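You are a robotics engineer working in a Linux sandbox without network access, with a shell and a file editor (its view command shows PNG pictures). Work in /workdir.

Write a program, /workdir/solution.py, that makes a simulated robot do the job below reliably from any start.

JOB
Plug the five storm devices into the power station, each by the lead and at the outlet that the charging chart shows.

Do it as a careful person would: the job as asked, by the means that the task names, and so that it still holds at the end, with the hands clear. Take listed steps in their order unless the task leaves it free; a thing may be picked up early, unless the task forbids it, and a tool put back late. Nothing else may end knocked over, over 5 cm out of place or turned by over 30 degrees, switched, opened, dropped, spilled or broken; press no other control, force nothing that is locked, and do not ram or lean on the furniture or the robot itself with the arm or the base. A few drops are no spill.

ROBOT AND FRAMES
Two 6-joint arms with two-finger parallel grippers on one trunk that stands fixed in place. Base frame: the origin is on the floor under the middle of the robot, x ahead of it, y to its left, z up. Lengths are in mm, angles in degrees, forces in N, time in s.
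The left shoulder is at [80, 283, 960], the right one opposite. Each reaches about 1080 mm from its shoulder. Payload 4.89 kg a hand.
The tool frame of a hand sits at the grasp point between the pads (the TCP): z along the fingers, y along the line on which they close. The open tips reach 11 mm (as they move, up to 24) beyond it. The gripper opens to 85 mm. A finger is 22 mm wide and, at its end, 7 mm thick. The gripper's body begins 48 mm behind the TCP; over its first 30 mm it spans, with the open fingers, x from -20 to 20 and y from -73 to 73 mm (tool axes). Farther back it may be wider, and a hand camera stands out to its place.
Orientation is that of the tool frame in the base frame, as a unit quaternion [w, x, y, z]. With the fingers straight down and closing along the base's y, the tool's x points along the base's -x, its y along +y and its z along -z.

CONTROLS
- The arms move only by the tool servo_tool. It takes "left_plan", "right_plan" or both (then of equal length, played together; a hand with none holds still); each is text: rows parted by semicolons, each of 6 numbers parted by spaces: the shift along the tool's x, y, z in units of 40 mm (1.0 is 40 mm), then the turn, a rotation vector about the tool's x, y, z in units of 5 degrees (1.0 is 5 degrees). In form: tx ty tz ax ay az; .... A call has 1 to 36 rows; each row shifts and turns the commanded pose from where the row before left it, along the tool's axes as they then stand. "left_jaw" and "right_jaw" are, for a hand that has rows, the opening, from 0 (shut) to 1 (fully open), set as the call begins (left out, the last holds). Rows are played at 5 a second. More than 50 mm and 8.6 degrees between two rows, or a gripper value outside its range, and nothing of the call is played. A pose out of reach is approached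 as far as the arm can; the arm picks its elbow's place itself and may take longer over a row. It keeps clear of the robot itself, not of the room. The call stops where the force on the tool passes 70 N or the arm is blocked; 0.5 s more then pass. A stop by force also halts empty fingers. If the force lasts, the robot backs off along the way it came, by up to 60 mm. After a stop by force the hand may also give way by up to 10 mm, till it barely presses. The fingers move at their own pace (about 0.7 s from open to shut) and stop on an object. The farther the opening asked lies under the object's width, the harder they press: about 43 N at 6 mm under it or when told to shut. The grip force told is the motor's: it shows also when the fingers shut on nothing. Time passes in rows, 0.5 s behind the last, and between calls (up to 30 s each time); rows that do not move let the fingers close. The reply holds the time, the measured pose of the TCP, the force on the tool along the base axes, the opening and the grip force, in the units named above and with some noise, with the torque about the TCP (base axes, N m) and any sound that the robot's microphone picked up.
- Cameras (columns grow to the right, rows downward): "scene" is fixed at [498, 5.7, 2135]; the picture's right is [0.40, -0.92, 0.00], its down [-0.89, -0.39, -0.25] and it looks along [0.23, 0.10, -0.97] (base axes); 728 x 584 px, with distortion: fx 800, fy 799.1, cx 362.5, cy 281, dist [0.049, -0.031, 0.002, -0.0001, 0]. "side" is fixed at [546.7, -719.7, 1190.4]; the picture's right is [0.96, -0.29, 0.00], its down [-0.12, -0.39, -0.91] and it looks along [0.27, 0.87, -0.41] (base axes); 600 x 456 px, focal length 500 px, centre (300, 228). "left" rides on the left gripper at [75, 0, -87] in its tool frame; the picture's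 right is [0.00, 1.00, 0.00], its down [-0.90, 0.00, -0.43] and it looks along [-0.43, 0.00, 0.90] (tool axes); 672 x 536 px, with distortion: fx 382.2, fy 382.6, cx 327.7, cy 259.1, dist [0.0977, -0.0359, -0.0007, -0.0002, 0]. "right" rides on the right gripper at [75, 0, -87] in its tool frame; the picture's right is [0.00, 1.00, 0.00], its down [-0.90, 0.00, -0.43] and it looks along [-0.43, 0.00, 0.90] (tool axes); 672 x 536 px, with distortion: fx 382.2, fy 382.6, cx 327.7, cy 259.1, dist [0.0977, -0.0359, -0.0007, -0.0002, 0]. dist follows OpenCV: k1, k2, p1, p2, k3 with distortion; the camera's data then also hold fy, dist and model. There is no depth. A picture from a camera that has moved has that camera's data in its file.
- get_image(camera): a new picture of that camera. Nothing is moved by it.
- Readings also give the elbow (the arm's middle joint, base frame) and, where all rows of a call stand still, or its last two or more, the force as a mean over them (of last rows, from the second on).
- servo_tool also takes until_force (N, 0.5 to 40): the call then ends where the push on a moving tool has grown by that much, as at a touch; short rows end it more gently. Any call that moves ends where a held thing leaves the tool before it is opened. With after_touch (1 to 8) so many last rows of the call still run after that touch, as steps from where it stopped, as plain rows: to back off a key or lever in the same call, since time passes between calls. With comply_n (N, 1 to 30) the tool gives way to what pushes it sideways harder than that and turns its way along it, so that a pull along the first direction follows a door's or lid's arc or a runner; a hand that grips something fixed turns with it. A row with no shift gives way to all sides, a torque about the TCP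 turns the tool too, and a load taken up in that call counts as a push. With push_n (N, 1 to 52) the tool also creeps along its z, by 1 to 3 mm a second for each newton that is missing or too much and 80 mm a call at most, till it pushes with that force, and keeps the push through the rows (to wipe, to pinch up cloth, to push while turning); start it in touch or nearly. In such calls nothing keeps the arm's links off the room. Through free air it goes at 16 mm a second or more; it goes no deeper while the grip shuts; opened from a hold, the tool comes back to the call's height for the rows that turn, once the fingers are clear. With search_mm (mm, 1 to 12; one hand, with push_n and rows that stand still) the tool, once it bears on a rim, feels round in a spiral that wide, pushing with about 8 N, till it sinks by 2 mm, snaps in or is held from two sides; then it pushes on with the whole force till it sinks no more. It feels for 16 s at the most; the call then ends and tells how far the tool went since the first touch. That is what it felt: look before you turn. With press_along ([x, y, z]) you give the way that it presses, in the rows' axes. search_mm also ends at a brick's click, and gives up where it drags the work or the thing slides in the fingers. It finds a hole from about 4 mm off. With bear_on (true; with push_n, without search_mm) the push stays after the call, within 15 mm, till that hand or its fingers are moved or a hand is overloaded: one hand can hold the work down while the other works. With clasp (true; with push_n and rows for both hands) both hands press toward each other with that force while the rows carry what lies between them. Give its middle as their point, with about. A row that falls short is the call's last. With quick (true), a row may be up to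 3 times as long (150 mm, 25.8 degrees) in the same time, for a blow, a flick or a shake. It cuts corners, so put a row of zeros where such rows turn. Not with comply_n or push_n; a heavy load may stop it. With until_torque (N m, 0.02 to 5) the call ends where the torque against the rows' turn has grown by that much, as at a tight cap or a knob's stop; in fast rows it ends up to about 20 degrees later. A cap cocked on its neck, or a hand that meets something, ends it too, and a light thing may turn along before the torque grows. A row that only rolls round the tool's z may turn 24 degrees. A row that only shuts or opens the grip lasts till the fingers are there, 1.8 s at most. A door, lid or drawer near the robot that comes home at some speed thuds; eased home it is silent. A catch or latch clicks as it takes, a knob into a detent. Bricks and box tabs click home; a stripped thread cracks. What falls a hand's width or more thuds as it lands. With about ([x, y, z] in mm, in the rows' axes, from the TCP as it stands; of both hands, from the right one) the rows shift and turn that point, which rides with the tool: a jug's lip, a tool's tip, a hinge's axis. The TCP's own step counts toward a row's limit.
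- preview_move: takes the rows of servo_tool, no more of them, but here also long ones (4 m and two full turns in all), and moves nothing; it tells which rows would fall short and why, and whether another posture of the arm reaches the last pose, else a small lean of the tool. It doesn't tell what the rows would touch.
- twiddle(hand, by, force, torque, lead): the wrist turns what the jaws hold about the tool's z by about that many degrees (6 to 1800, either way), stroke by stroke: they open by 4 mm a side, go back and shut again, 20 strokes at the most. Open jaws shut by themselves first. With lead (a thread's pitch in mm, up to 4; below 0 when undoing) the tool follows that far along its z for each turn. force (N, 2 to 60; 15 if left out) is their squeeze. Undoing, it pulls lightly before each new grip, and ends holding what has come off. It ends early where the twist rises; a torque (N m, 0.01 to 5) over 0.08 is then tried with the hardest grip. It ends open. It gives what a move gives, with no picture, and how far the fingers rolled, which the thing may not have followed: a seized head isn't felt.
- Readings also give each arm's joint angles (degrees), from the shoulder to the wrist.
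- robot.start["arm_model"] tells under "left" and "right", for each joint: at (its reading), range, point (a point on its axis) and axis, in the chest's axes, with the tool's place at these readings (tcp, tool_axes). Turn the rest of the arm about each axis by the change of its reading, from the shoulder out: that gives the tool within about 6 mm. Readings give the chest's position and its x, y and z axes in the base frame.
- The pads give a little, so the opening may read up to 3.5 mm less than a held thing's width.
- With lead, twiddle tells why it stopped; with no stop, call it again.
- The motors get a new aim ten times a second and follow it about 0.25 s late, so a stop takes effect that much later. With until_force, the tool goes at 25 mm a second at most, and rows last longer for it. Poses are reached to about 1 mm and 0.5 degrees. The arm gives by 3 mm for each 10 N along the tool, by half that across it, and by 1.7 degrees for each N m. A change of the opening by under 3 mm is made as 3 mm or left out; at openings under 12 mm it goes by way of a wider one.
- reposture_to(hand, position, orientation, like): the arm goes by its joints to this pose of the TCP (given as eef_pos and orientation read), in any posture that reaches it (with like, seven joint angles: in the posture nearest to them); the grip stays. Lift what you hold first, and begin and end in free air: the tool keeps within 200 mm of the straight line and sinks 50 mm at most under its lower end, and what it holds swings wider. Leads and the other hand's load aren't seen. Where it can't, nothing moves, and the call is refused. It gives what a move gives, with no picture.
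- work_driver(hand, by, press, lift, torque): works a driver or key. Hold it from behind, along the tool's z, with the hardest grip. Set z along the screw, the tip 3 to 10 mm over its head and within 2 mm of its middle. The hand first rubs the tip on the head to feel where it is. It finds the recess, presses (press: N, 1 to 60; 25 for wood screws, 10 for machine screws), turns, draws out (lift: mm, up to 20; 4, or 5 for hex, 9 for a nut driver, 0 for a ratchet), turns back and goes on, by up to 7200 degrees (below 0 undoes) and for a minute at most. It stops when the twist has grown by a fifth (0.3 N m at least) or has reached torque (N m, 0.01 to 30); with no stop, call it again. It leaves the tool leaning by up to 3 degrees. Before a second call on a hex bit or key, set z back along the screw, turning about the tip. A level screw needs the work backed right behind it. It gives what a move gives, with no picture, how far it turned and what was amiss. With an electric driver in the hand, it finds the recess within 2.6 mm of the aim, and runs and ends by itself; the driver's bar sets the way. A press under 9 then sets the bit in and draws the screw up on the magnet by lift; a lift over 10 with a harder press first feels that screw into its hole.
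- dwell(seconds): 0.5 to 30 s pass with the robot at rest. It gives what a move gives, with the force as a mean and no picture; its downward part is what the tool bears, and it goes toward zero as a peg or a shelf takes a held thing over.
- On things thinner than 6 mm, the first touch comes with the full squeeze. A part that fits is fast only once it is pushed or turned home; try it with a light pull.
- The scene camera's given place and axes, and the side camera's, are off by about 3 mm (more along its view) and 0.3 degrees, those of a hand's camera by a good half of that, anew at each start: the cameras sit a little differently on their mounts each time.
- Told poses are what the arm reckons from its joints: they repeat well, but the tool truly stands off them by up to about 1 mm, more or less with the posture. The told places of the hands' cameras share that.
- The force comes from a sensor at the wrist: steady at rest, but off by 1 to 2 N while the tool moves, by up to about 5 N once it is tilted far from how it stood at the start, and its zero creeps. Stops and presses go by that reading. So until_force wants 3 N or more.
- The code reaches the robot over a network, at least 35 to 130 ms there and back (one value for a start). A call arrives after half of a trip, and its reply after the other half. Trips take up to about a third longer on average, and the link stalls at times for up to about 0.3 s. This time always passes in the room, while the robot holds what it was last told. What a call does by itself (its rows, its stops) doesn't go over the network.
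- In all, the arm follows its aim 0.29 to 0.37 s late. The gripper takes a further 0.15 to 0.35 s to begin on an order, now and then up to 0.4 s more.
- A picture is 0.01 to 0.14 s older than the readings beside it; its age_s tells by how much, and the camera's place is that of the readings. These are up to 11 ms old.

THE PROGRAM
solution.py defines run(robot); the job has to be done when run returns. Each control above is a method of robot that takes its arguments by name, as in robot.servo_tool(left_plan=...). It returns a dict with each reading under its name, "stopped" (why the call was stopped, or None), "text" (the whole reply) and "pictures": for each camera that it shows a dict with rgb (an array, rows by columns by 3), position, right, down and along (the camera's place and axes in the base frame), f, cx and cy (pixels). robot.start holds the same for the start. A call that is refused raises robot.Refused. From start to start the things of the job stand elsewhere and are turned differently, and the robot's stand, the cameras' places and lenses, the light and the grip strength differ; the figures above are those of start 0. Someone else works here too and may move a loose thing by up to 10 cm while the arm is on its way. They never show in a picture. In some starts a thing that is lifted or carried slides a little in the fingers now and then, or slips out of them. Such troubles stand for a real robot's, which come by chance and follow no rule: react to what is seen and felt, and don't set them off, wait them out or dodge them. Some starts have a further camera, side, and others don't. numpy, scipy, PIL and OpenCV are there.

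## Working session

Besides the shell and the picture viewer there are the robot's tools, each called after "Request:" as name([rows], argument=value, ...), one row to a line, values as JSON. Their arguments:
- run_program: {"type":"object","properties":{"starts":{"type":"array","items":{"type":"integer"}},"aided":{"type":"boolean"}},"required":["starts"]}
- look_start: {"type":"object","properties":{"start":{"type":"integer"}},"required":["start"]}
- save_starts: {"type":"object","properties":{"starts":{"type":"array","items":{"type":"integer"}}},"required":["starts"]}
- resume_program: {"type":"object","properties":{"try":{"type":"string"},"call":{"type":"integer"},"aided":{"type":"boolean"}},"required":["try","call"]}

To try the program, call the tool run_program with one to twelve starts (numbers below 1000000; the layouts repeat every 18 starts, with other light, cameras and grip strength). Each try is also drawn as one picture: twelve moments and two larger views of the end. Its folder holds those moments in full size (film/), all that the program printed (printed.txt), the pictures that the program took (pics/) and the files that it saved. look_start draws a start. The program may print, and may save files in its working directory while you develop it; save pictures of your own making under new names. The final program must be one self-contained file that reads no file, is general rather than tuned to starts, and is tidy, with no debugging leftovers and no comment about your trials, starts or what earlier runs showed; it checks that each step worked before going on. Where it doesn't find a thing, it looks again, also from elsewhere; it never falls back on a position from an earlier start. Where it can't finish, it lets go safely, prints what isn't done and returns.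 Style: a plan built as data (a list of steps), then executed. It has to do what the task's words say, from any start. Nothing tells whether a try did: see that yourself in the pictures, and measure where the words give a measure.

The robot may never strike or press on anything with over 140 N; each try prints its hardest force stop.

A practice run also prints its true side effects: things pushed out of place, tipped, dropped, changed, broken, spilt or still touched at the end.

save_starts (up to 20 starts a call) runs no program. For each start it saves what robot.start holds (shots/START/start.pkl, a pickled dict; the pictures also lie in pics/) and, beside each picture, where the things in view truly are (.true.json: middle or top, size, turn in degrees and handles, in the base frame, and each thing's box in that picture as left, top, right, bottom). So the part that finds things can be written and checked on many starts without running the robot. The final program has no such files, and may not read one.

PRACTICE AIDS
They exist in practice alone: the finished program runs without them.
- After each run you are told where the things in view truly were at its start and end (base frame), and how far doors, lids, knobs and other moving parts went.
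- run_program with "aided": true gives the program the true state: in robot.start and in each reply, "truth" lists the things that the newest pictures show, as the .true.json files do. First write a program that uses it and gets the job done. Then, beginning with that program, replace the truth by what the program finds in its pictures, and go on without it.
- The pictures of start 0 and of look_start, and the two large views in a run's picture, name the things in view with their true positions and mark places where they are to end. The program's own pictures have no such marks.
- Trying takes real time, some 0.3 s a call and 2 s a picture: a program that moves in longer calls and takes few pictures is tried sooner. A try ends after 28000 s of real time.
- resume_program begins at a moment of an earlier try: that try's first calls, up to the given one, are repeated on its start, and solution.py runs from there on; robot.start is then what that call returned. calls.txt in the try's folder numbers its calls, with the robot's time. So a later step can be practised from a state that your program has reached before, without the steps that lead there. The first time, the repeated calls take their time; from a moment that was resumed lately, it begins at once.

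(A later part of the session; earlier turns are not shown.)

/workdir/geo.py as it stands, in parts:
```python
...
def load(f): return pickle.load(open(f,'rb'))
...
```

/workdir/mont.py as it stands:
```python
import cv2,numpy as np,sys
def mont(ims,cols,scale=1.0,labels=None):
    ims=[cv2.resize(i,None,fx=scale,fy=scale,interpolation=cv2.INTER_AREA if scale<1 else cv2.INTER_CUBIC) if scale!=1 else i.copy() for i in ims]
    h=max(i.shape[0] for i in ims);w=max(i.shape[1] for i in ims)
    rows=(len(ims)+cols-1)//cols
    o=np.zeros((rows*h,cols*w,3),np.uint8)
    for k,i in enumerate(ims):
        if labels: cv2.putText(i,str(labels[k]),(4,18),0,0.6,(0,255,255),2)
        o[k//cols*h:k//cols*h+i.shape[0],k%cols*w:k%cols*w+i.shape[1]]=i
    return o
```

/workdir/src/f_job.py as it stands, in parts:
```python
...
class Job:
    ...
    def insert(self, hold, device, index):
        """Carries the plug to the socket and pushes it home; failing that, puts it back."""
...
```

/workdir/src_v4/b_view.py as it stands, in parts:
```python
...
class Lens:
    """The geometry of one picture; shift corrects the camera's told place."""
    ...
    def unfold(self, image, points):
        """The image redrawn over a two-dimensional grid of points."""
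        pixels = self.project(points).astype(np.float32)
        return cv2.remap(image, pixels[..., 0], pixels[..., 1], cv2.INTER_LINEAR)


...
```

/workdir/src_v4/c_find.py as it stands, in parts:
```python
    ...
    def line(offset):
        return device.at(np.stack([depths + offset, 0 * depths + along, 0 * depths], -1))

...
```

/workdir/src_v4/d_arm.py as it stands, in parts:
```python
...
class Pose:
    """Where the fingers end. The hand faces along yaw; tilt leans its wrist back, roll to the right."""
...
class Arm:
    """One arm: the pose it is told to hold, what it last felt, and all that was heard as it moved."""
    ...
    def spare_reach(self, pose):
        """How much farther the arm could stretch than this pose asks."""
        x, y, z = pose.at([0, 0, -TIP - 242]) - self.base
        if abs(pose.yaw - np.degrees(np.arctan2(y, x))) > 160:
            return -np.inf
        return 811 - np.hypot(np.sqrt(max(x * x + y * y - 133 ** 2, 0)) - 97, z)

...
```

```bash
cd /workdir && ls runs/063_start92 && ls runs/063_start92/pics | wc -l && cat runs/063_start92/printed.txt && sed -n 1,12p runs/063_start92/calls.txt | cut -c1-250 && cat shp.py && cat ex/lib.py && cat dev_tail.py
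```

```text
calls.txt
film
film.png
pics
printed.txt
solution.py
218
Not done: plug the red lead into the weather radio.
1 2.3 s servo_tool
2 5.2 s servo_tool
3 5.2 s get_image
4 7.9 s servo_tool
5 10.3 s servo_tool
6 10.4 s get_image
7 13.0 s servo_tool
8 15.7 s servo_tool
9 15.7 s get_image
10 18.3 s servo_tool
11 23.9 s servo_tool
12 25.3 s servo_tool
import sys,glob,cv2,numpy as np
from mont import mont
run,cols,scale=sys.argv[1],int(sys.argv[2]),float(sys.argv[3]); F=sorted(f for f in glob.glob(f'runs/{run}/pics/*.png') if not f.split('/')[-1].startswith('000'))
ids=range(int(sys.argv[4]),int(sys.argv[5])+1)
cv2.imwrite('v/a.png',mont([np.ascontiguousarray(cv2.imread(F[i-1])[::-1,::-1]) for i in ids],cols,scale,[F[i-1].split('/')[-1][:-4] for i in ids]))
import os
def _tr(robot,name='blue narrow plug'):
    return [({k:v for k,v in t.items() if k in ('centre','size','turn','turn_deg','foot_top_z','tilt')}) for t in robot.truth if t['name']==name]
def _save(self,path):
    _pk.dump(dict(table=self.table,mount=[x.mount for x in self.arms],devices=[(d.kind.name,d.foot,d.yaw,d.taken) for d in self.devices.values()],
        stops={k.name:v for k,v in self.stops.items()},loose={c:[(p.kind.name,p.foot,p.yaw,p.on_edge,p.fit) for p in P] for c,P in self.loose.items()}),open(path,'wb'))
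def _rebuild(job):
    job.check_cameras(); job.table=740.7; job.find_devices()
    for i in range(5): job.mark(STATION,i,True); job.clicks[STATION,i]=0
    job.find_leads(); _save(job,'state.pkl')
def _tr(robot,name='blue narrow plug'):
    return [(t['centre'],t.get('yaw'),t.get('tilt')) for t in robot.truth if t['name']==name]
def _which(robot):
    return '84' if abs(robot.start['t']-586.2)<1 else '86'
def _show(arm,s,name='blue narrow plug'):
    arm.picture(); print('   ',s,arm.measured().tip,arm.force,arm.opening,_tr(arm.robot,name))
def _tr(robot,name='blue narrow plug'):
    return [(t['centre'],t.get('yaw'),t.get('tilt'),t['foot_top_z']) for t in robot.truth if t['name']==name]


# ================================================================ development only
import pickle as _pk, time as _time, sys as _sys
np.set_printoptions(suppress=True,linewidth=250,precision=1)
class _Spy:
    def __init__(s,robot): s.robot=robot; s.start=robot.start; s.Refused=robot.Refused; s.last=robot.start; s.read={k:v for k,v in robot.start.items() if k!='pictures'}; s.n=0; s.calls=0; s.truth=None
    def servo_tool(s,**kw):
        r=s.robot.servo_tool(**kw); s.calls+=1; s.read={k:v for k,v in r.items() if k!='pictures'}
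        ex=[l for l in r['text'].split('\n') if not l.startswith(('t:','left_','right_','chest','left joints','right joints'))]
        h='left' if 'left_plan' in kw else 'right'
        ex=[l[:110] for l in ex if not l.startswith(('stops so far','heard: snap','hardest press')) and not ('until_force' in kw and l.startswith('stopped') and 'touch' in l)]
        if ex: _log('   !',f'#{s.calls}',h,ex,'F',r[h+'_wrist_force'],'at',r[h+'_eef_pos'])
        return r
    def get_image(s,camera):
        r=s.robot.get_image(camera=camera); s.calls+=1; s.n+=1
        f=_sys._getframe(1); names=[]
        while f: names.append(f.f_code.co_name); f=f.f_back
        tag=next((n for n in names if n in ('check_cameras','feel_table','find_devices','find_leads','locate','sight','watch','is_plugged','press_home','bring','grasp','read_chart')),'pic')
        s.truth=r.get('truth'); job=_S.get('job')
        _pk.dump(dict(pic=r['pictures'][camera],read=s.read,truth=s.truth,table=job.table,mount={a.side:a.mount for a in job.arms},
                      devices=[(d.kind.name,d.foot,d.yaw,d.taken) for d in job.devices.values()]),open(f'p{s.n:03d}_{tag}.pkl','wb'))
        return r
    def __getattr__(s,n):
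        s.calls+=1; return getattr(s.robot,n)
_S={}
_logf=open('log.txt','w')
def _log(*a): print(*a,file=_logf,flush=True)
def _fmt(x):
    if isinstance(x,Plug): return f"<{x.colour} {x.kind.name}{' EDGE' if x.on_edge else ''} {x.foot[:2]} {x.yaw:.0f} fit {x.fit:.2f}>"
    if isinstance(x,Device): return f"<{x.kind.name} {x.foot[:2]} {x.yaw:.1f}>"
    if isinstance(x,Hold): return f"<hold {x.arm.side} open {x.arm.opening} F {x.arm.force}>"
    if isinstance(x,Arm): return x.side
    if isinstance(x,Grip): return f"grip({x.ahead},{x.tilt},{x.low},{x.turn})"
    if isinstance(x,(DeviceKind,PlugKind)): return x.name
    if isinstance(x,Clutter): return f"{_fmt(x.plug)} c{x.on_top():.0f}/{x.against():.0f}/{x.in_the_way(DEEP):.0f}/{x.in_the_way(SHALLOW):.0f}"
    if isinstance(x,(View,Pose)): return ''
    if isinstance(x,(tuple,list)): return ' '.join(map(_fmt,x))
    return str(x)
def _wrap(name,show_args=True):
    f=getattr(Job,name,None)
    if f is None: return
    def g(self,*a,**k):
        spy=_S['spy']
        if name=='connect':
            _log(f"== {_fmt(a)} #{spy.calls} t {spy.read['t']}")
            _pk.dump(dict(table=self.table,mount=[x.mount for x in self.arms],devices=[(d.kind.name,d.foot,d.yaw,d.taken) for d in self.devices.values()],
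                 stops={k.name:v for k,v in self.stops.items()},loose={c:[(p.kind.name,p.foot,p.yaw,p.on_edge,p.fit) for p in P] for c,P in self.loose.items()}),open(f's{spy.calls:04d}.pkl','wb'))
        if name=='push': _S['curve']=[]
        r=f(self,*a,**k)
        _log(f"  {name} {_fmt(a) if show_args else ''} -> {_fmt(r)} [#{spy.calls} p{spy.n}]")
        if name=='push': _log('     curve '+' '.join(_S.pop('curve')))
        if name=='find_devices': _log('     '+_fmt(list(self.devices.values())))
        if name=='find_leads': _log('     '+_fmt(list(self.loose.values())))
        if name=='feel_table': _log('     table',self.table,self.arms[0].force,[x.mount for x in self.arms])
        if name in ('connect','seat'): _S.setdefault('sum',[]).append((name,r))
        if name in ('tow','shift','hand_over','push','find_leads','grasp','press_again'): _S.setdefault(name,[]).append(bool(r))
        return r
    setattr(Job,name,g)
for _n in ('feel_table','find_devices','find_leads','seat','grasp','lay_down','hand_over','is_plugged','press_again'): _wrap(_n)
for _n in ('locate','sight','watch','tow','shift','push','bring','press_home','insert','connect'): _wrap(_n,False)
_move=Arm.move
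def _m(self,*p,**k):
    r=_move(self,*p,**k)
    if 'curve' in _S:
        m=self.measured(); _S['curve'].append(f"{m.tip[0]:.1f}({self.force[0]:.0f},{self.force[1]:.0f},{self.force[2]:.0f}){'*' if 'snap' in self.reading['text'] else ''}")
    elif 'until_force' in k: _log('     touch',not r,self.measured().tip,self.force)
    elif _sys._getframe(1).f_code.co_name=='set_fingers' and k.get('opening')==0: _log('     shut',self.opening,self.force)
    return r
Arm.move=_m
_init=Job.__init__
def _i(self,robot): _init(self,robot); _S['job']=self
Job.__init__=_i
def _restore(job,path):
    d=_pk.load(open(path,'rb')); job.table=d['table']
    for a,m in zip(job.arms,d['mount']): a.mount=m
    for n,f,y,t in d['devices']:
        k=[k for k in DEVICES if k.name==n][0]; job.devices[k]=Device(k,f,y,t); job.stops[k]=d.get('stops',{}).get(n,f[0])
        for i in t: job.clicks[k,i]=0
    for c,P in d['loose'].items(): job.loose[c]=[Plug(c,{'wide':WIDE,'narrow':NARROW,'round':ROUND}[k],f,y,e,fit) for k,f,y,e,fit in P]
_run=run
def run(robot):
    _S['spy']=spy=_Spy(robot); t0=_time.time()
    (globals().get('experiment') or _run)(spy)
    print('connected',''.join('1' if r else '0' for n,r in _S.get('sum',[]) if n=='connect'),{k:''.join('01'[x] for x in _S[k]) for k in ('tow','shift','hand_over','grasp','push','find_leads','press_again') if k in _S},'t',spy.read['t'],'pics',spy.n,'wall',round(_time.time()-t0))
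```

View /workdir/runs/063_start92/film.png

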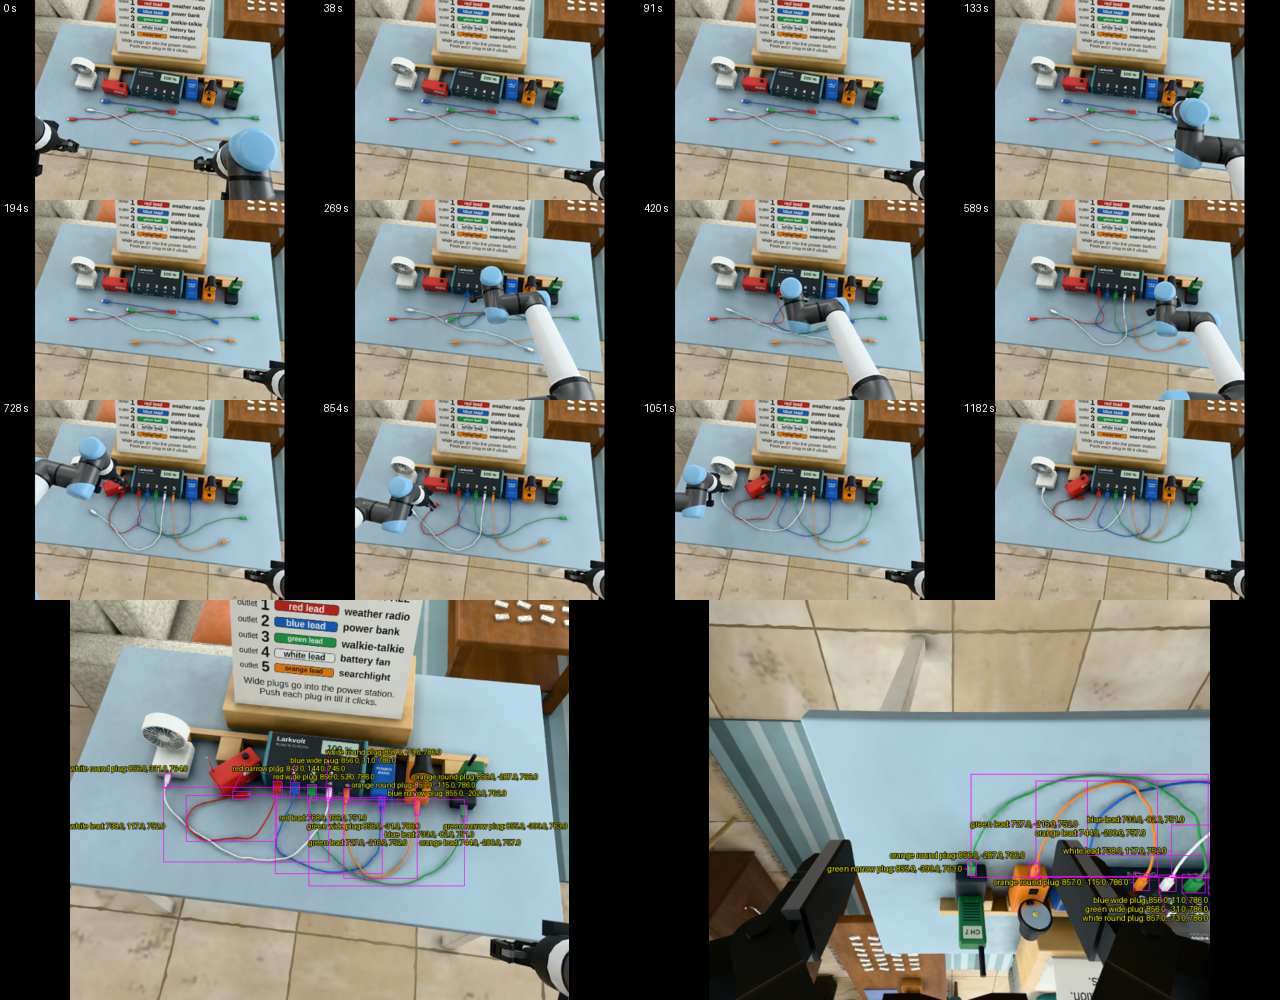

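```bash
cd /workdir && awk '$2>610 && $2<900' runs/063_start92/calls.txt | awk '{printf "%s:%s%s ", $1,$2,($4=="get_image"?"P":"")}'; echo; ls runs/063_start92/pics/*.png | xargs -n1 basename | tr '\n' ' '; echo; grep -c get_image runs/063_start92/calls.txt; awk '$4=="get_image"{n++; printf "%d=#%s@%s ", n,$1,$2}' runs/063_start92/calls.txt
```

```text
347:611.3 348:612.6 349:613.7 350:615.3 351:615.4P 352:618.9 353:622.6 354:622.6P 355:627.4 356:627.5P 357:630.1 358:631.8 359:633.5 360:634.7 361:636.4 362:638.5 363:639.3 364:640.6 365:647.9 366:649.1 367:649.2P 368:651.1 369:652.4 370:653.6 371:654.9 372:656.1 373:657.4 374:658.7 375:659.9 376:661.2 377:662.5 378:663.7 379:665.0 380:666.2 381:667.5 382:668.8 383:670.0 384:671.3 385:672.6 386:673.9 387:675.1 388:676.4 389:677.6 390:678.9 391:682.6 392:682.6P 393:683.6 394:684.8 395:686.1 396:687.4 397:688.6 398:689.9 399:691.1 400:692.4 401:693.7 402:694.9 403:696.2 404:697.5 405:698.7 406:700.0 407:701.3 408:702.5 409:703.8 410:705.1 411:706.4 412:707.7 413:709.0 414:710.2 415:711.5 416:712.7 417:714.0 418:715.3 419:716.5 420:717.4 421:719.5 422:720.9 423:722.0 424:724.1 425:724.1P 426:726.4 427:726.4P 428:728.4 429:728.5P 430:730.9 431:732.5 432:734.2 433:735.5 434:736.7 435:738.4 436:740.4 437:741.3 438:743.4 439:744.6 440:745.7 441:747.8 442:747.8P 443:750.3 444:750.3P 445:752.3 446:752.4P 447:754.7 448:756.4 449:758.0 450:759.3 451:760.6 452:761.8 453:763.5 454:765.5 455:766.4 456:768.5 457:770.0 458:771.0 459:773.3 460:773.3P 461:775.8 462:775.9P 463:777.5 464:777.5P 465:779.9 466:779.9P 467:782.0 468:786.1 469:791.1 470:793.4 471:794.5 472:796.2 473:797.2 474:799.1 475:799.2P 476:801.2 477:801.3P 478:804.5 479:804.5P 480:807.1 481:807.1P 482:809.7 483:809.7P 484:813.5 485:816.1 486:816.2P 487:818.7 488:818.8P 489:822.1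 490:826.4 491:826.4P 492:831.1 493:832.8 494:834.0 495:836.2 496:839.5 497:840.9 498:842.2 499:846.5 500:846.5P 501:852.0 502:853.6 503:855.3 504:856.5 505:857.8 506:859.1 507:860.7 508:863.0 509:863.9 510:865.1 511:869.0 512:869.0P 513:871.0 514:872.2 515:873.5 516:874.8 517:876.0 518:877.3 519:878.8 520:880.0 521:881.3 522:882.5 523:883.8 524:885.1 525:886.3 526:887.6 527:888.9 528:890.1 529:891.4 530:892.6 531:893.9 532:895.2 533:896.4 534:897.7 535:899.0 
000_left.png 000_right.png 000_scene.png 000_side.png 004_left.png 008_right.png 012_left.png 018_left.png 021_left.png 023_left.png 027_right.png 030_right.png 034_left.png 044_left.png 047_left.png 057_left.png 061_right.png 073_right.png 075_right.png 085_right.png 088_right.png 097_right.png 100_right.png 109_right.png 113_left.png 115_left.png 117_left.png 121_right.png 123_right.png 127_left.png 129_left.png 147_left.png 169_left.png 171_left.png 173_left.png 193_left.png 204_left.png 222_left.png 225_right.png 227_right.png 230_right.png 249_right.png 264_right.png 284_right.png 286_right.png 288_right.png 301_right.png 317_right.png 319_right.png 322_right.png 331_right.png 351_right.png 353_right.png 356_right.png 372_right.png 382_right.png 397_right.png 401_left.png 403_left.png 414_left.png 440_left.png 474_left.png 476_left.png 479_left.png 492_left.png 494_left.png 496_left.png 511_left.png 513_left.png 515_left.png 517_left.png 526_left.png 528_left.png 530_left.png 532_left.png 535_left.png 538_right.png 540_right.png 543_left.png 552_left.png 565_left.png 595_left.png 629_left.png 631_left.png 633_left.png 636_right.png 639_right.png 651_right.png 666_right.png 669_left.png 672_left.png 685_left.png 703_left.png 706_right.png 709_right.png 724_right.png 745_right.png 748_left.png 750_left.png 753_right.png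 755_right.png 757_right.png 759_right.png 762_left.png 764_left.png 766_left.png 770_right.png 773_left.png 776_right.png 
105
1=#3@5.2 2=#6@10.4 3=#9@15.7 4=#14@28.6 5=#16@31.2 6=#18@33.8 7=#21@40.3 8=#23@42.9 9=#26@52.9 10=#34@68.0 11=#36@70.6 12=#44@87.3 13=#47@94.5 14=#56@114.1 15=#58@116.7 16=#66@131.3 17=#68@133.4 18=#76@150.0 19=#78@152.1 20=#86@169.6 21=#89@174.6 22=#91@177.1 23=#93@179.7 24=#96@186.2 25=#98@188.8 26=#101@197.7 27=#103@202.5 28=#118@228.6 29=#138@253.7 30=#140@255.7 31=#142@260.6 32=#160@296.2 33=#169@319.2 34=#186@340.5 35=#189@348.6 36=#191@353.4 37=#193@355.4 38=#211@391.9 39=#224@420.3 40=#243@444.2 41=#245@446.2 42=#247@451.1 43=#259@474.4 44=#275@494.5 45=#277@496.4 46=#279@501.3 47=#288@524.4 48=#307@548.3 49=#309@550.3 50=#312@556.0 51=#327@579.2 52=#336@596.3 53=#351@615.4 54=#354@622.6 55=#356@627.5 56=#367@649.2 57=#392@682.6 58=#425@724.1 59=#427@726.4 60=#429@728.5 61=#442@747.8 62=#444@750.3 63=#446@752.4 64=#460@773.3 65=#462@775.9 66=#464@777.5 67=#466@779.9 68=#475@799.2 69=#477@801.3 70=#479@804.5 71=#481@807.1 72=#483@809.7 73=#486@816.2 74=#488@818.8 75=#491@826.4 76=#500@846.5 77=#512@869.0 78=#541@907.9 79=#574@949.1 80=#576@951.2 81=#578@953.2 82=#581@960.1 83=#584@965.8 84=#596@986.7 85=#610@1005.1 86=#613@1011.7 87=#616@1017.4 88=#629@1039.8 89=#646@1062.2 90=#649@1068.8 91=#652@1074.3 92=#667@1099.7 93=#687@1125.0 94=#690@1132.5 95=#692@1134.3 96=#695@1142.5 97=#697@1144.3 98=#699@1146.1 99=#701@1148.1 100=#704@1154.8 101=#706@1156.9 102=#708@1158.9 103=#711@1165.8 104=#714@1172.5 105=#717@1179.1 
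```

```bash
cd /workdir && python shp.py 063_start92 3 0.7 53 61 && cp v/a.png v/b.png && python shp.py 063_start92 4 0.5 62 81
```

```text
(no output)
```

View /workdir/v/b.png

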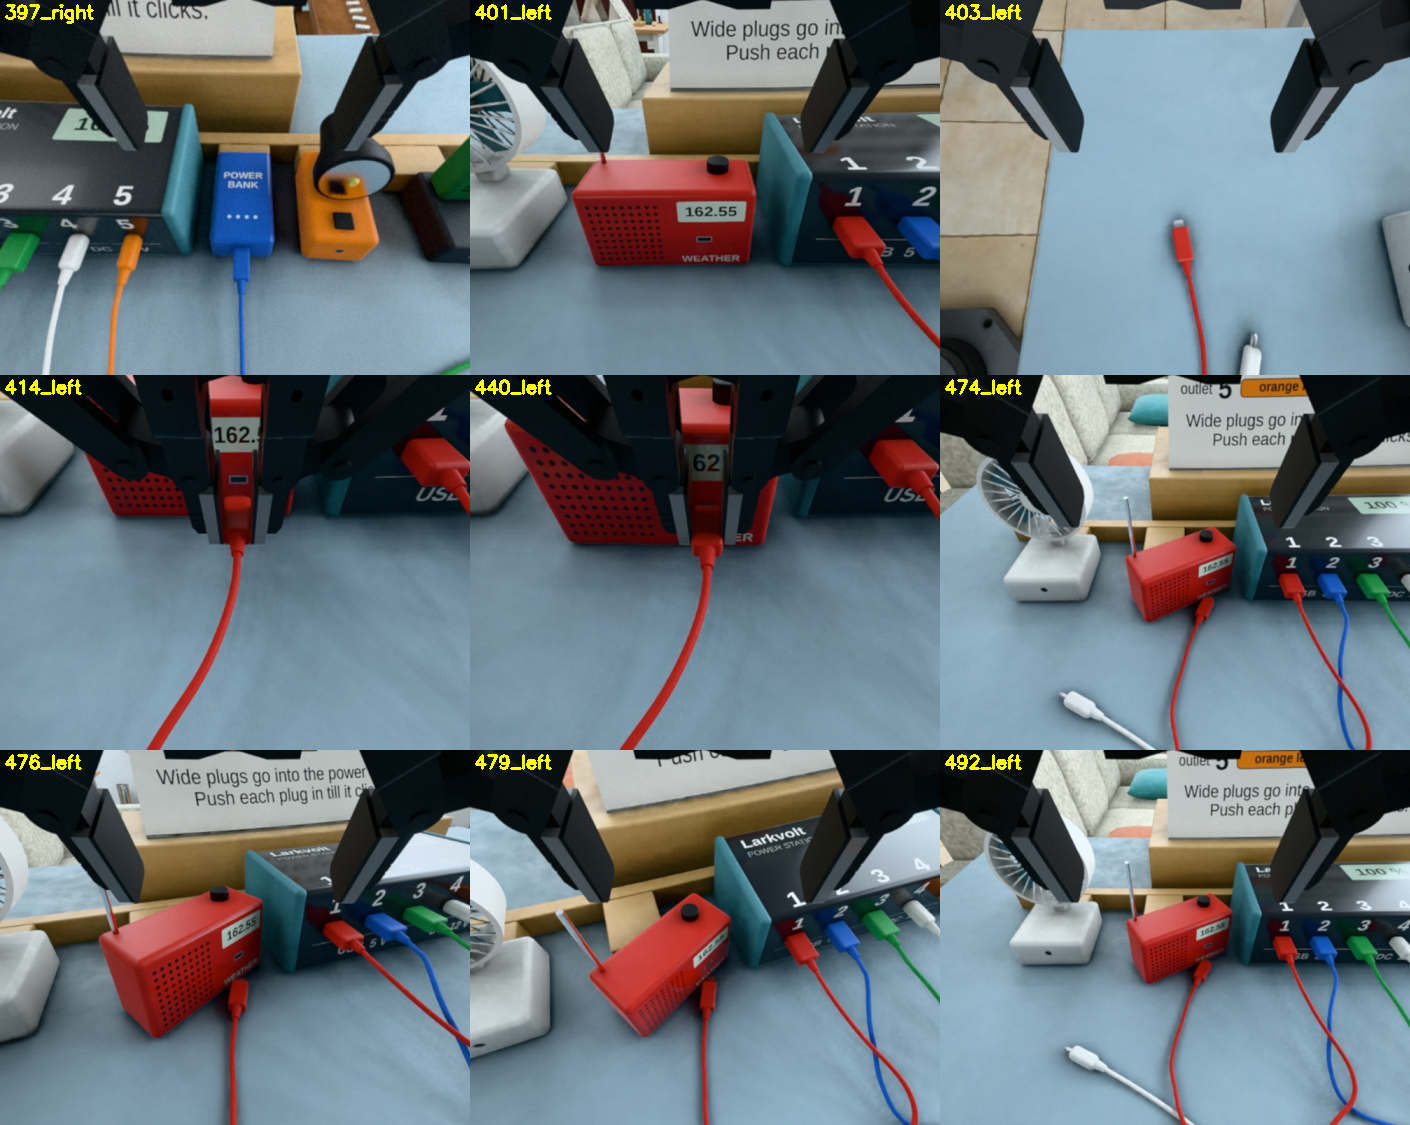

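View /workdir/v/a.png

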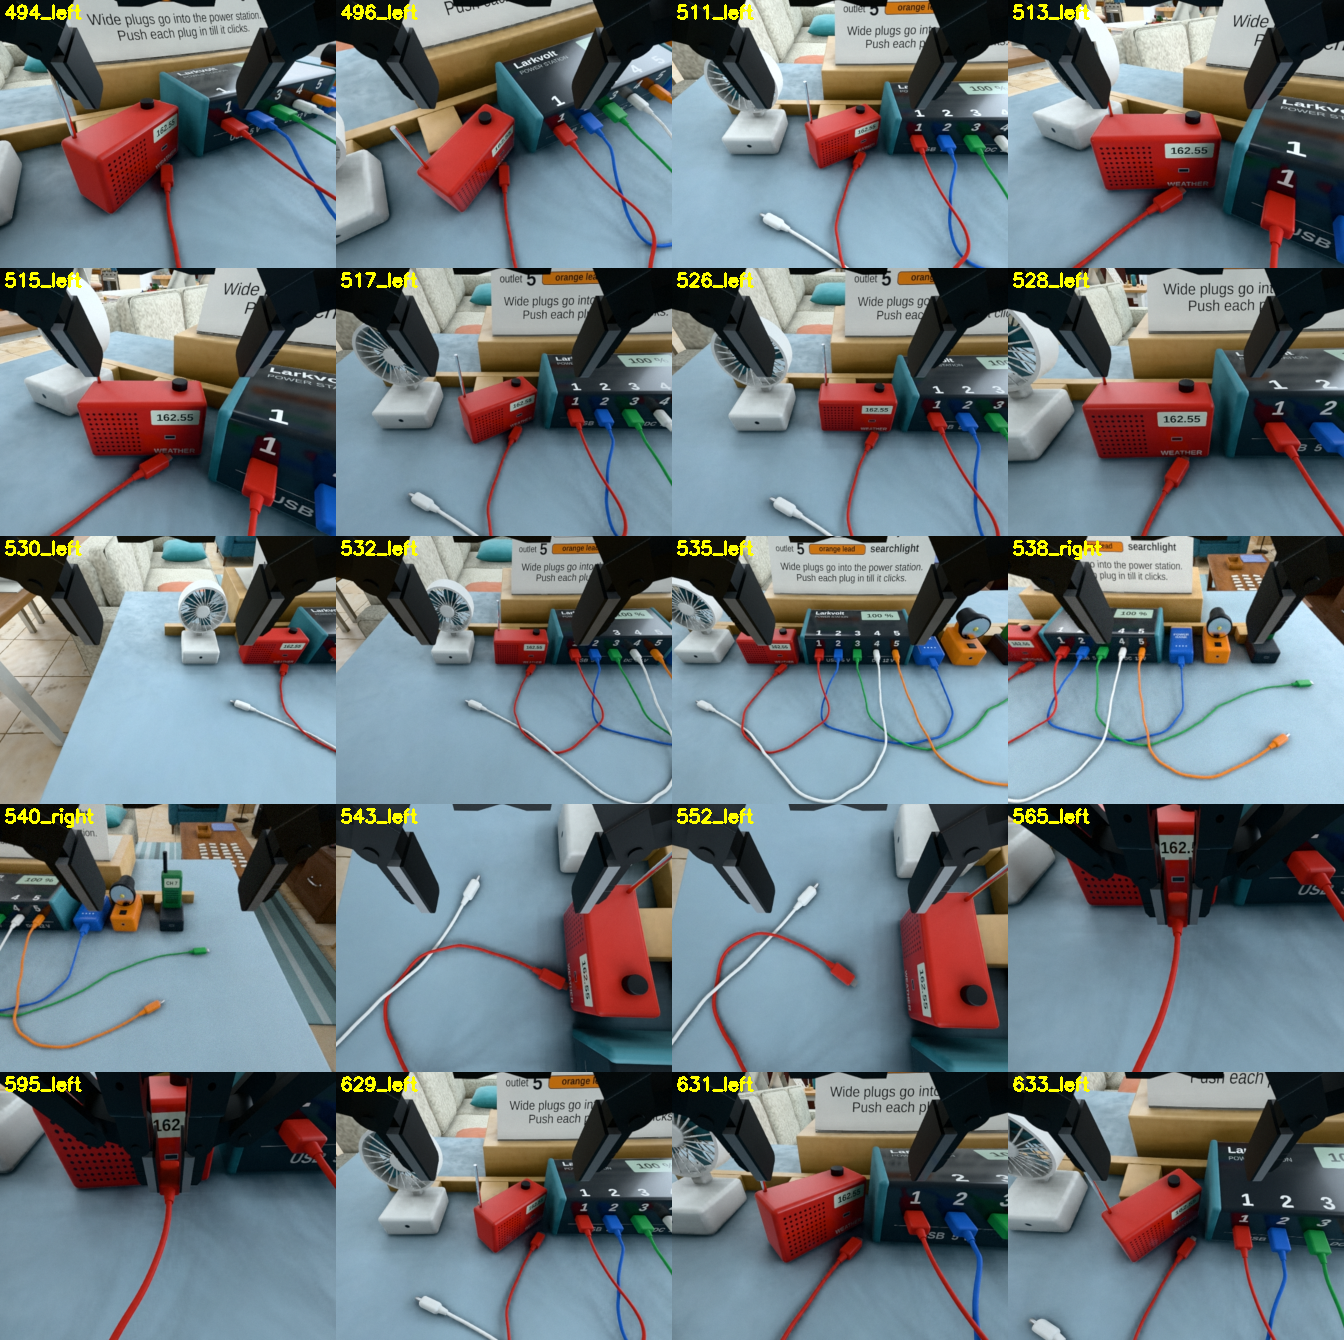

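```bash
cd /workdir && ls runs/063_start92/pics | sed -n 1,12p; cat runs/063_start92/pics/479_left.json; python - <<'EOF'
import cv2,numpy as np
ims=[cv2.imread(f'runs/063_start92/pics/{n}_left.png')[::-1,::-1] for n in ('479','496')]
cv2.imwrite('v/a.png',np.hstack([cv2.resize(np.ascontiguousarray(i[40:400,100:480]),None,fx=2,fy=2,interpolation=cv2.INTER_CUBIC) for i in ims]))
EOF
cat show.py | head -40; ls shots | head -50 | tr '\n' ' '
```

```text
000_left.json
000_left.png
000_right.json
000_right.png
000_scene.json
000_scene.png
000_side.json
000_side.png
004_left.json
004_left.png
008_right.json
008_right.png
{"position": [758.5, 178.2, 995.3], "right": [0.3262, 0.9453, -0.0007], "down": [0.7908, -0.2725, 0.548], "along": [0.5179, -0.1792, -0.8365], "f": 382.2, "cx": 327.7, "cy": 259.1, "fy": 382.6, "dist": [0.0977, -0.0359, -0.0007, -0.0002, 0], "model": "radial", "age_s": 0.027}import sys,glob
from geo import *; from mont import mont
def show(run,pat='',cols=3,scale=1.0,out='v/a.png',sel=None):
    f=[x for x in sorted(glob.glob(f'runs/{run}*/p*.pkl')) if pat in x]
    if sel: f=[x for x in f if int(x.split('/p')[-1][:3]) in sel]
    ims=[]
    for x in f:
        p=load(x)['pic']; im=p['rgb'][...,::-1]
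        if im.shape[1]==672: im=im[::-1,::-1]
        ims.append(np.ascontiguousarray(im))
    cv2.imwrite(out,mont(ims,cols,scale,[x.split('/')[-1][:-4] for x in f]))
if __name__=='__main__':
    show(sys.argv[1],cols=int(sys.argv[2]),scale=float(sys.argv[3]),sel=[int(a) for a in sys.argv[4:]] or None)
0 1 10 11 12 13 14 15 16 17 18 19 2 20 21 22 23 24 25 26 27 28 29 3 30 31 32 33 34 35 36 37 4 5 6 7 8 9 
```

View /workdir/v/a.png

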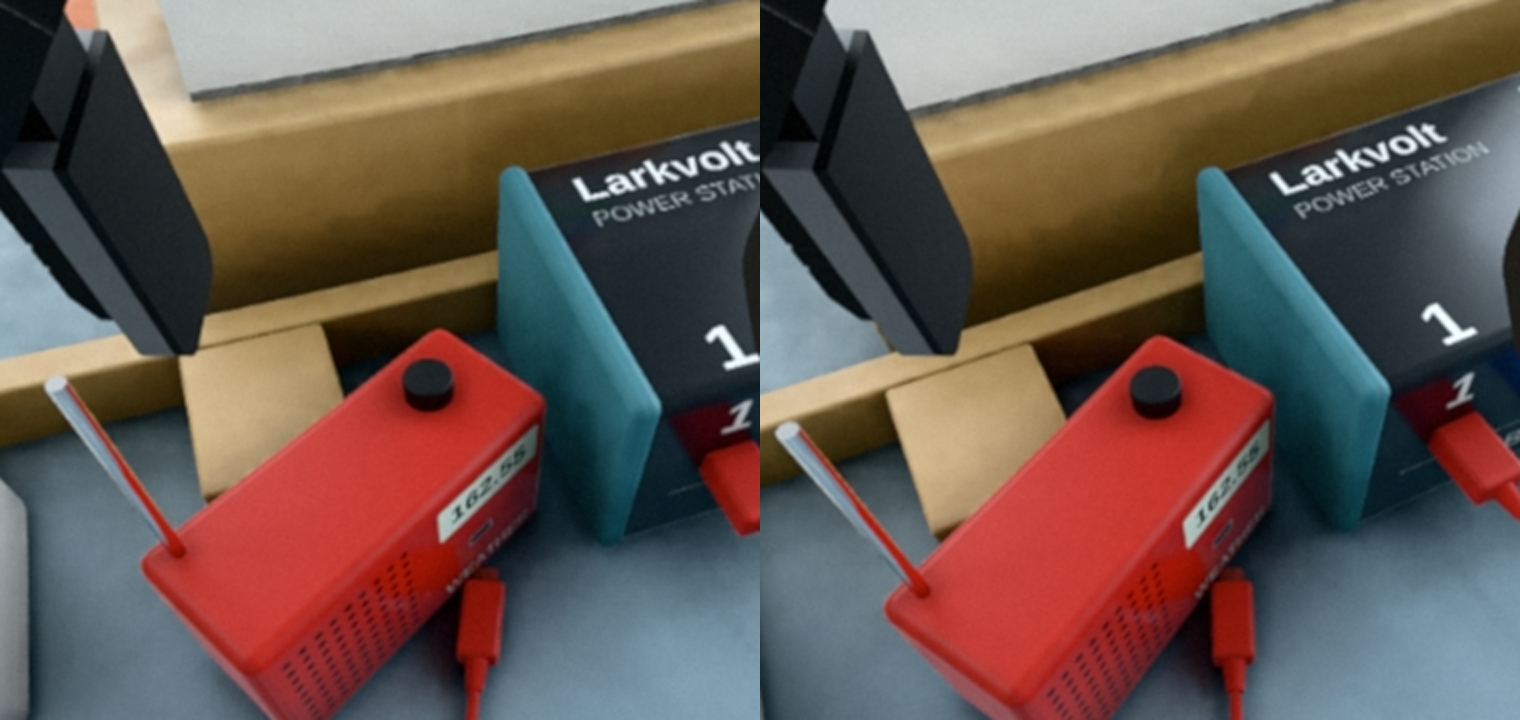

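```bash
cd /workdir && cat > t_blk.py <<'EOF'
import json,sys,cv2,numpy as np,importlib.util
sp=importlib.util.spec_from_file_location('S','src_v4_all.py'); S=importlib.util.module_from_spec(sp); sys.modules['S']=S; sp.loader.exec_module(S)
def pic(run,name):
    d=json.load(open(f'runs/{run}/pics/{name}.json')); d['rgb']=cv2.imread(f'runs/{run}/pics/{name}.png')[...,::-1].copy(); return d
def top(p,z,x0=820,x1=1040,y0=60,y1=300,s=2):
    xs=np.arange(x1,x0,-1/s); ys=np.arange(y1,y0,-1/s)
    pl=np.stack(np.meshgrid(xs,ys,[z],indexing='ij'),-1)[:,:,0]
    im=S.Lens(p).unfold(p['rgb'],pl)[...,::-1].copy()
    for y in range((y0//20+1)*20,y1,20): cv2.line(im,(int((y1-y)*s),0),(int((y1-y)*s),8),(0,255,255)); cv2.putText(im,str(y),(int((y1-y)*s)-12,20),0,0.35,(0,255,255))
    for x in range((x0//20+1)*20,x1,20): cv2.line(im,(0,int((x1-x)*s)),(8,int((x1-x)*s)),(0,255,255)); cv2.putText(im,str(x),(10,int((x1-x)*s)+4),0,0.35,(0,255,255))
    return im
if __name__=='__main__':
    r='063_start92'
    rows=[np.hstack([top(pic(r,n),z) for n in ('479_left','474_left','552_left')]) for z in (770,780)]
    cv2.imwrite('v/a.png',np.vstack(rows))
EOF
cat src_v4/[a-z]_*.py > src_v4_all.py; python t_blk.py
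```

```text
(no output)
```

View /workdir/v/a.png

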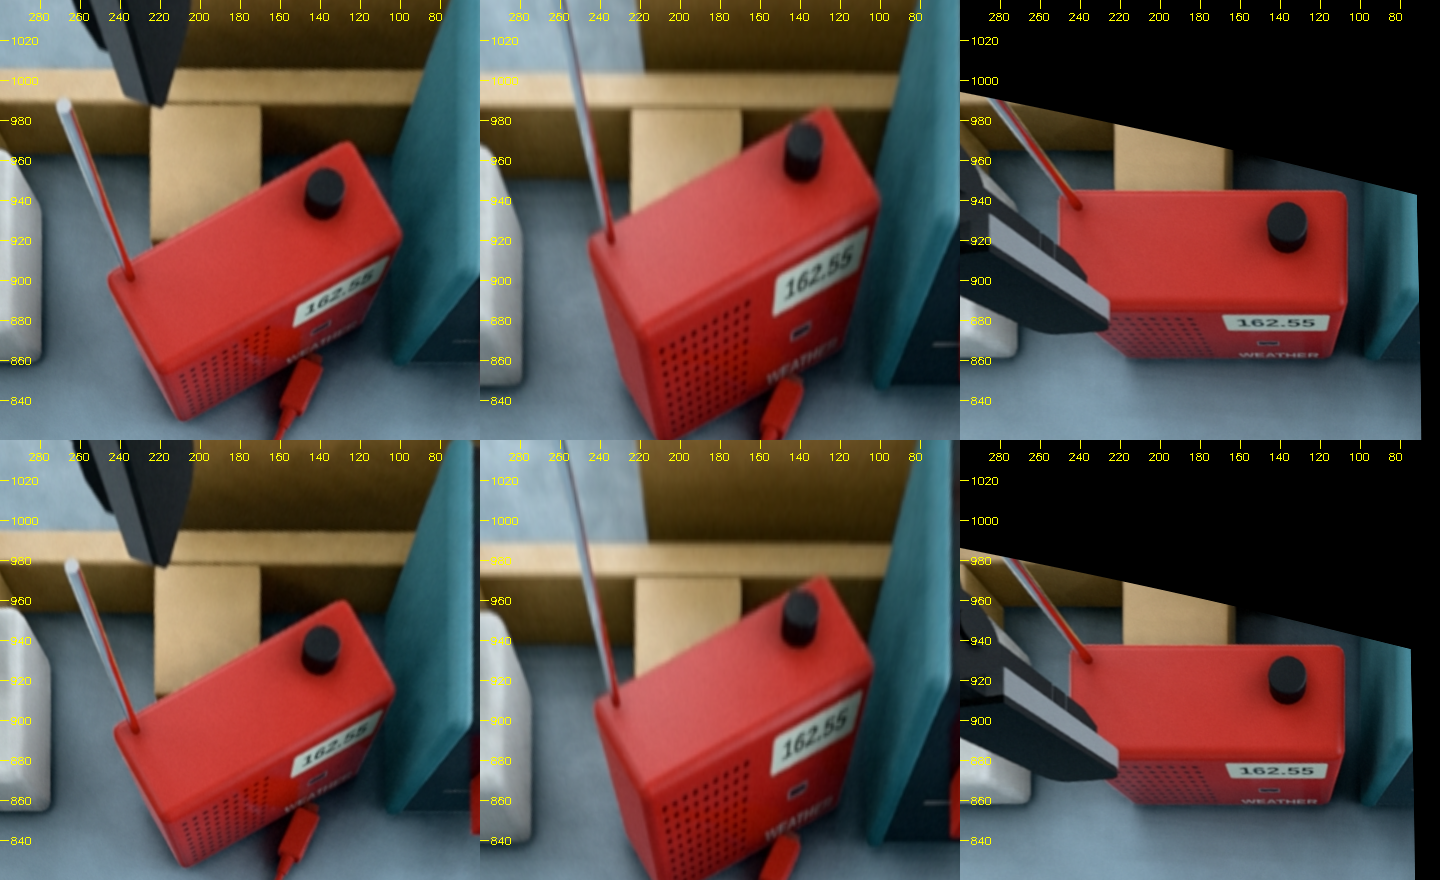

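```bash
cd /workdir && cat > t_blk2.py <<'EOF'
from t_blk import *
import glob,os
from mont import mont
ims=[];names=[]
for run in sorted(glob.glob('runs/063_*')):
    run=os.path.basename(run)
    best=None
    for f in sorted(glob.glob(f'runs/{run}/pics/*_left.json'))[-14:]:
        d=json.load(open(f))
        if abs(d['position'][0]-785)<8 and abs(d['position'][2]-995.7)<4 and d['position'][1]>100: best=os.path.basename(f)[:-5]; pos=d['position']
    if best is None: print(run,None); continue
    y=int(round(pos[1]))
    im=top(pic(run,best),767,x0=850,x1=1020,y0=y-70,y1=y+110)
    cv2.line(im,(220,0),(220,340),(255,255,255)); ims.append(im); names.append(run[4:]+' '+best)
cv2.imwrite('v/a.png',mont(ims,4,1,names))
EOF
python t_blk2.py; ls runs | tr '\n' ' '
```

```text
063_start92 None
003_start0 004_start0 005_start0 006_start0 007_start0 008_start0 009_start0 010_start0 012_start13 012_start14 012_start2 012_start3 013_start1 013_start10 013_start11 013_start7 014_start1 014_start10 014_start11 014_start7 015_start7 016_start7 017_start7 018_start7 019_start7 020_start11 020_start14 020_start15 020_start17 020_start30 020_start32 020_start5 020_start9 021_start19 021_start34 022_start20 022_start21 022_start23 022_start27 022_start29 022_start33 023_start29 024_start29 025_start20 025_start23 025_start24 025_start27 025_start29 025_start33 026_start29 026_start36 026_start37 026_start39 026_start40 026_start43 027_start43 028_start41 028_start42 028_start44 028_start45 028_start46 028_start47 028_start48 028_start49 028_start50 028_start51 028_start52 028_start53 029_start44 030_start44 031_start43 031_start44 031_start46 031_start56 031_start57 031_start58 031_start59 031_start60 031_start63 031_start66 031_start69 031_start71 032_start43 033_start43 034_start43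 035_start43 036_start63 037_start44 038_start44 039_start72 039_start73 039_start74 039_start75 039_start76 039_start77 039_start78 039_start79 039_start80 039_start81 039_start82 039_start83 040_start1001 040_start2346 040_start250001 040_start31415 040_start77777 040_start84 040_start85 040_start86 040_start87 040_start88 040_start89 040_start999983 041_start84 042_start86 043_start84 044_start84 045_start84 046_start86 047_start84 048_start86 049_start86 050_start84 051_start84 052_start84 053_start86 054_start43 055_start63 056_start66 057_start84 058_start84 059_start43 060_start43 061_start84 062_start86 063_start102 063_start104 063_start90 063_start91 063_start92 063_start93 063_start94 063_start95 063_start96 063_start97 063_start98 063_start99 
```

View /workdir/v/a.png

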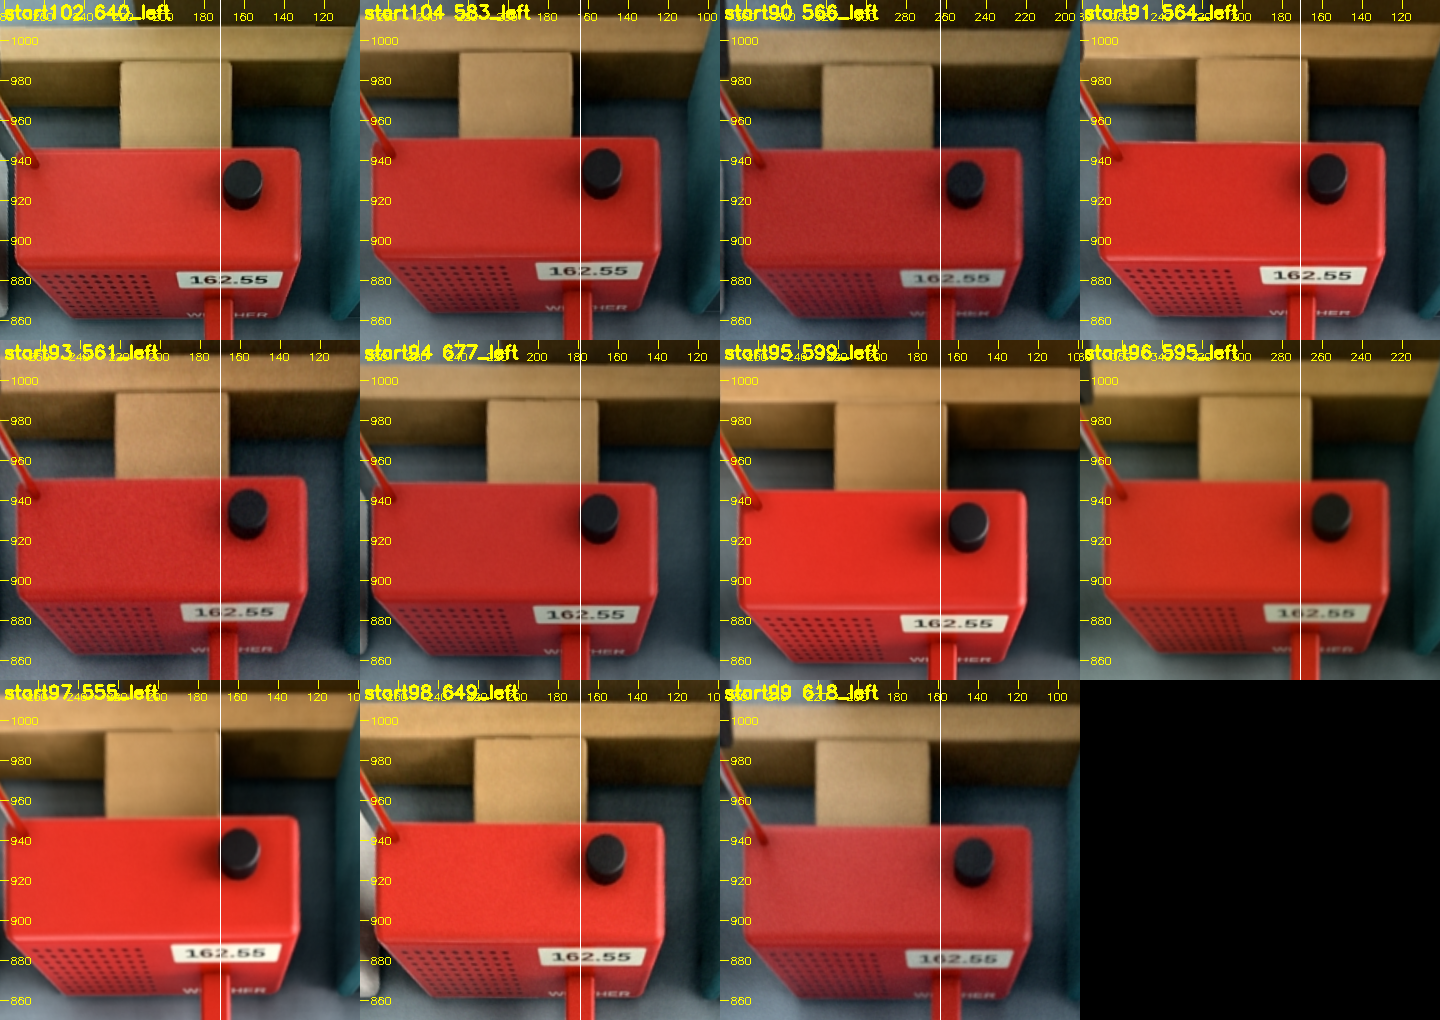

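```bash
cd /workdir && python - <<'EOF'
from t_blk import *
r='063_start92'
rows=[np.hstack([top(pic(r,n),z,x0=800,x1=1020) for n in names]) for z,names in ((741,('021_left','047_left','057_left')),(767,('000_scene','047_left','057_left')))]
cv2.imwrite('v/a.png',np.vstack(rows))
EOF
python - <<'EOF'
import sys; sys.path.insert(0,'/workdir')
import os; os.chdir('/workdir')
from t_blk import *
import pickle
for s in (0,2,15):
    st=pickle.load(open(f'shots/{s}/start.pkl','rb'))
    class R: start=st
    a=S.Arm(R,'left'); b=S.Arm(R,'right'); print(s,a.base,b.base)
    for x,y in ((895,180),(895,295),(945,180),(945,295)):
        print('  ',x,y,[[round(arm.spare_reach(S.Pose(np.array([x,y,740+50.]),yaw,0))) if np.isfinite(arm.spare_reach(S.Pose(np.array([x,y,790.]),yaw,0))) else None for yaw in (90,-90)] for arm in (a,b)])
EOF
```

```text
0 [ 60.184 419.988 960.1  ] [  60.016 -420.012  960.1  ]
   895 180 [[44, 44], [-116, -116]]
   895 295 [[68, 68], [-188, -188]]
   945 180 [[-5, -5], [-158, -158]]
   945 295 [[19, 19], [-226, -226]]
2 [ 60.084 419.688 960.1  ] [  59.916 -420.312  960.1  ]
   895 180 [[44, 44], [-117, -117]]
   895 295 [[68, 68], [-188, -188]]
   945 180 [[-5, -5], [-158, -158]]
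   945 295 [[19, 19], [-227, -227]]
15 [ 60.084 420.088 960.   ] [  59.916 -419.912  960.   ]
   895 180 [[44, 44], [-117, -117]]
   895 295 [[68, 68], [-188, -188]]
   945 180 [[-5, -5], [-158, -158]]
   945 295 [[18, 18], [-226, -226]]
```

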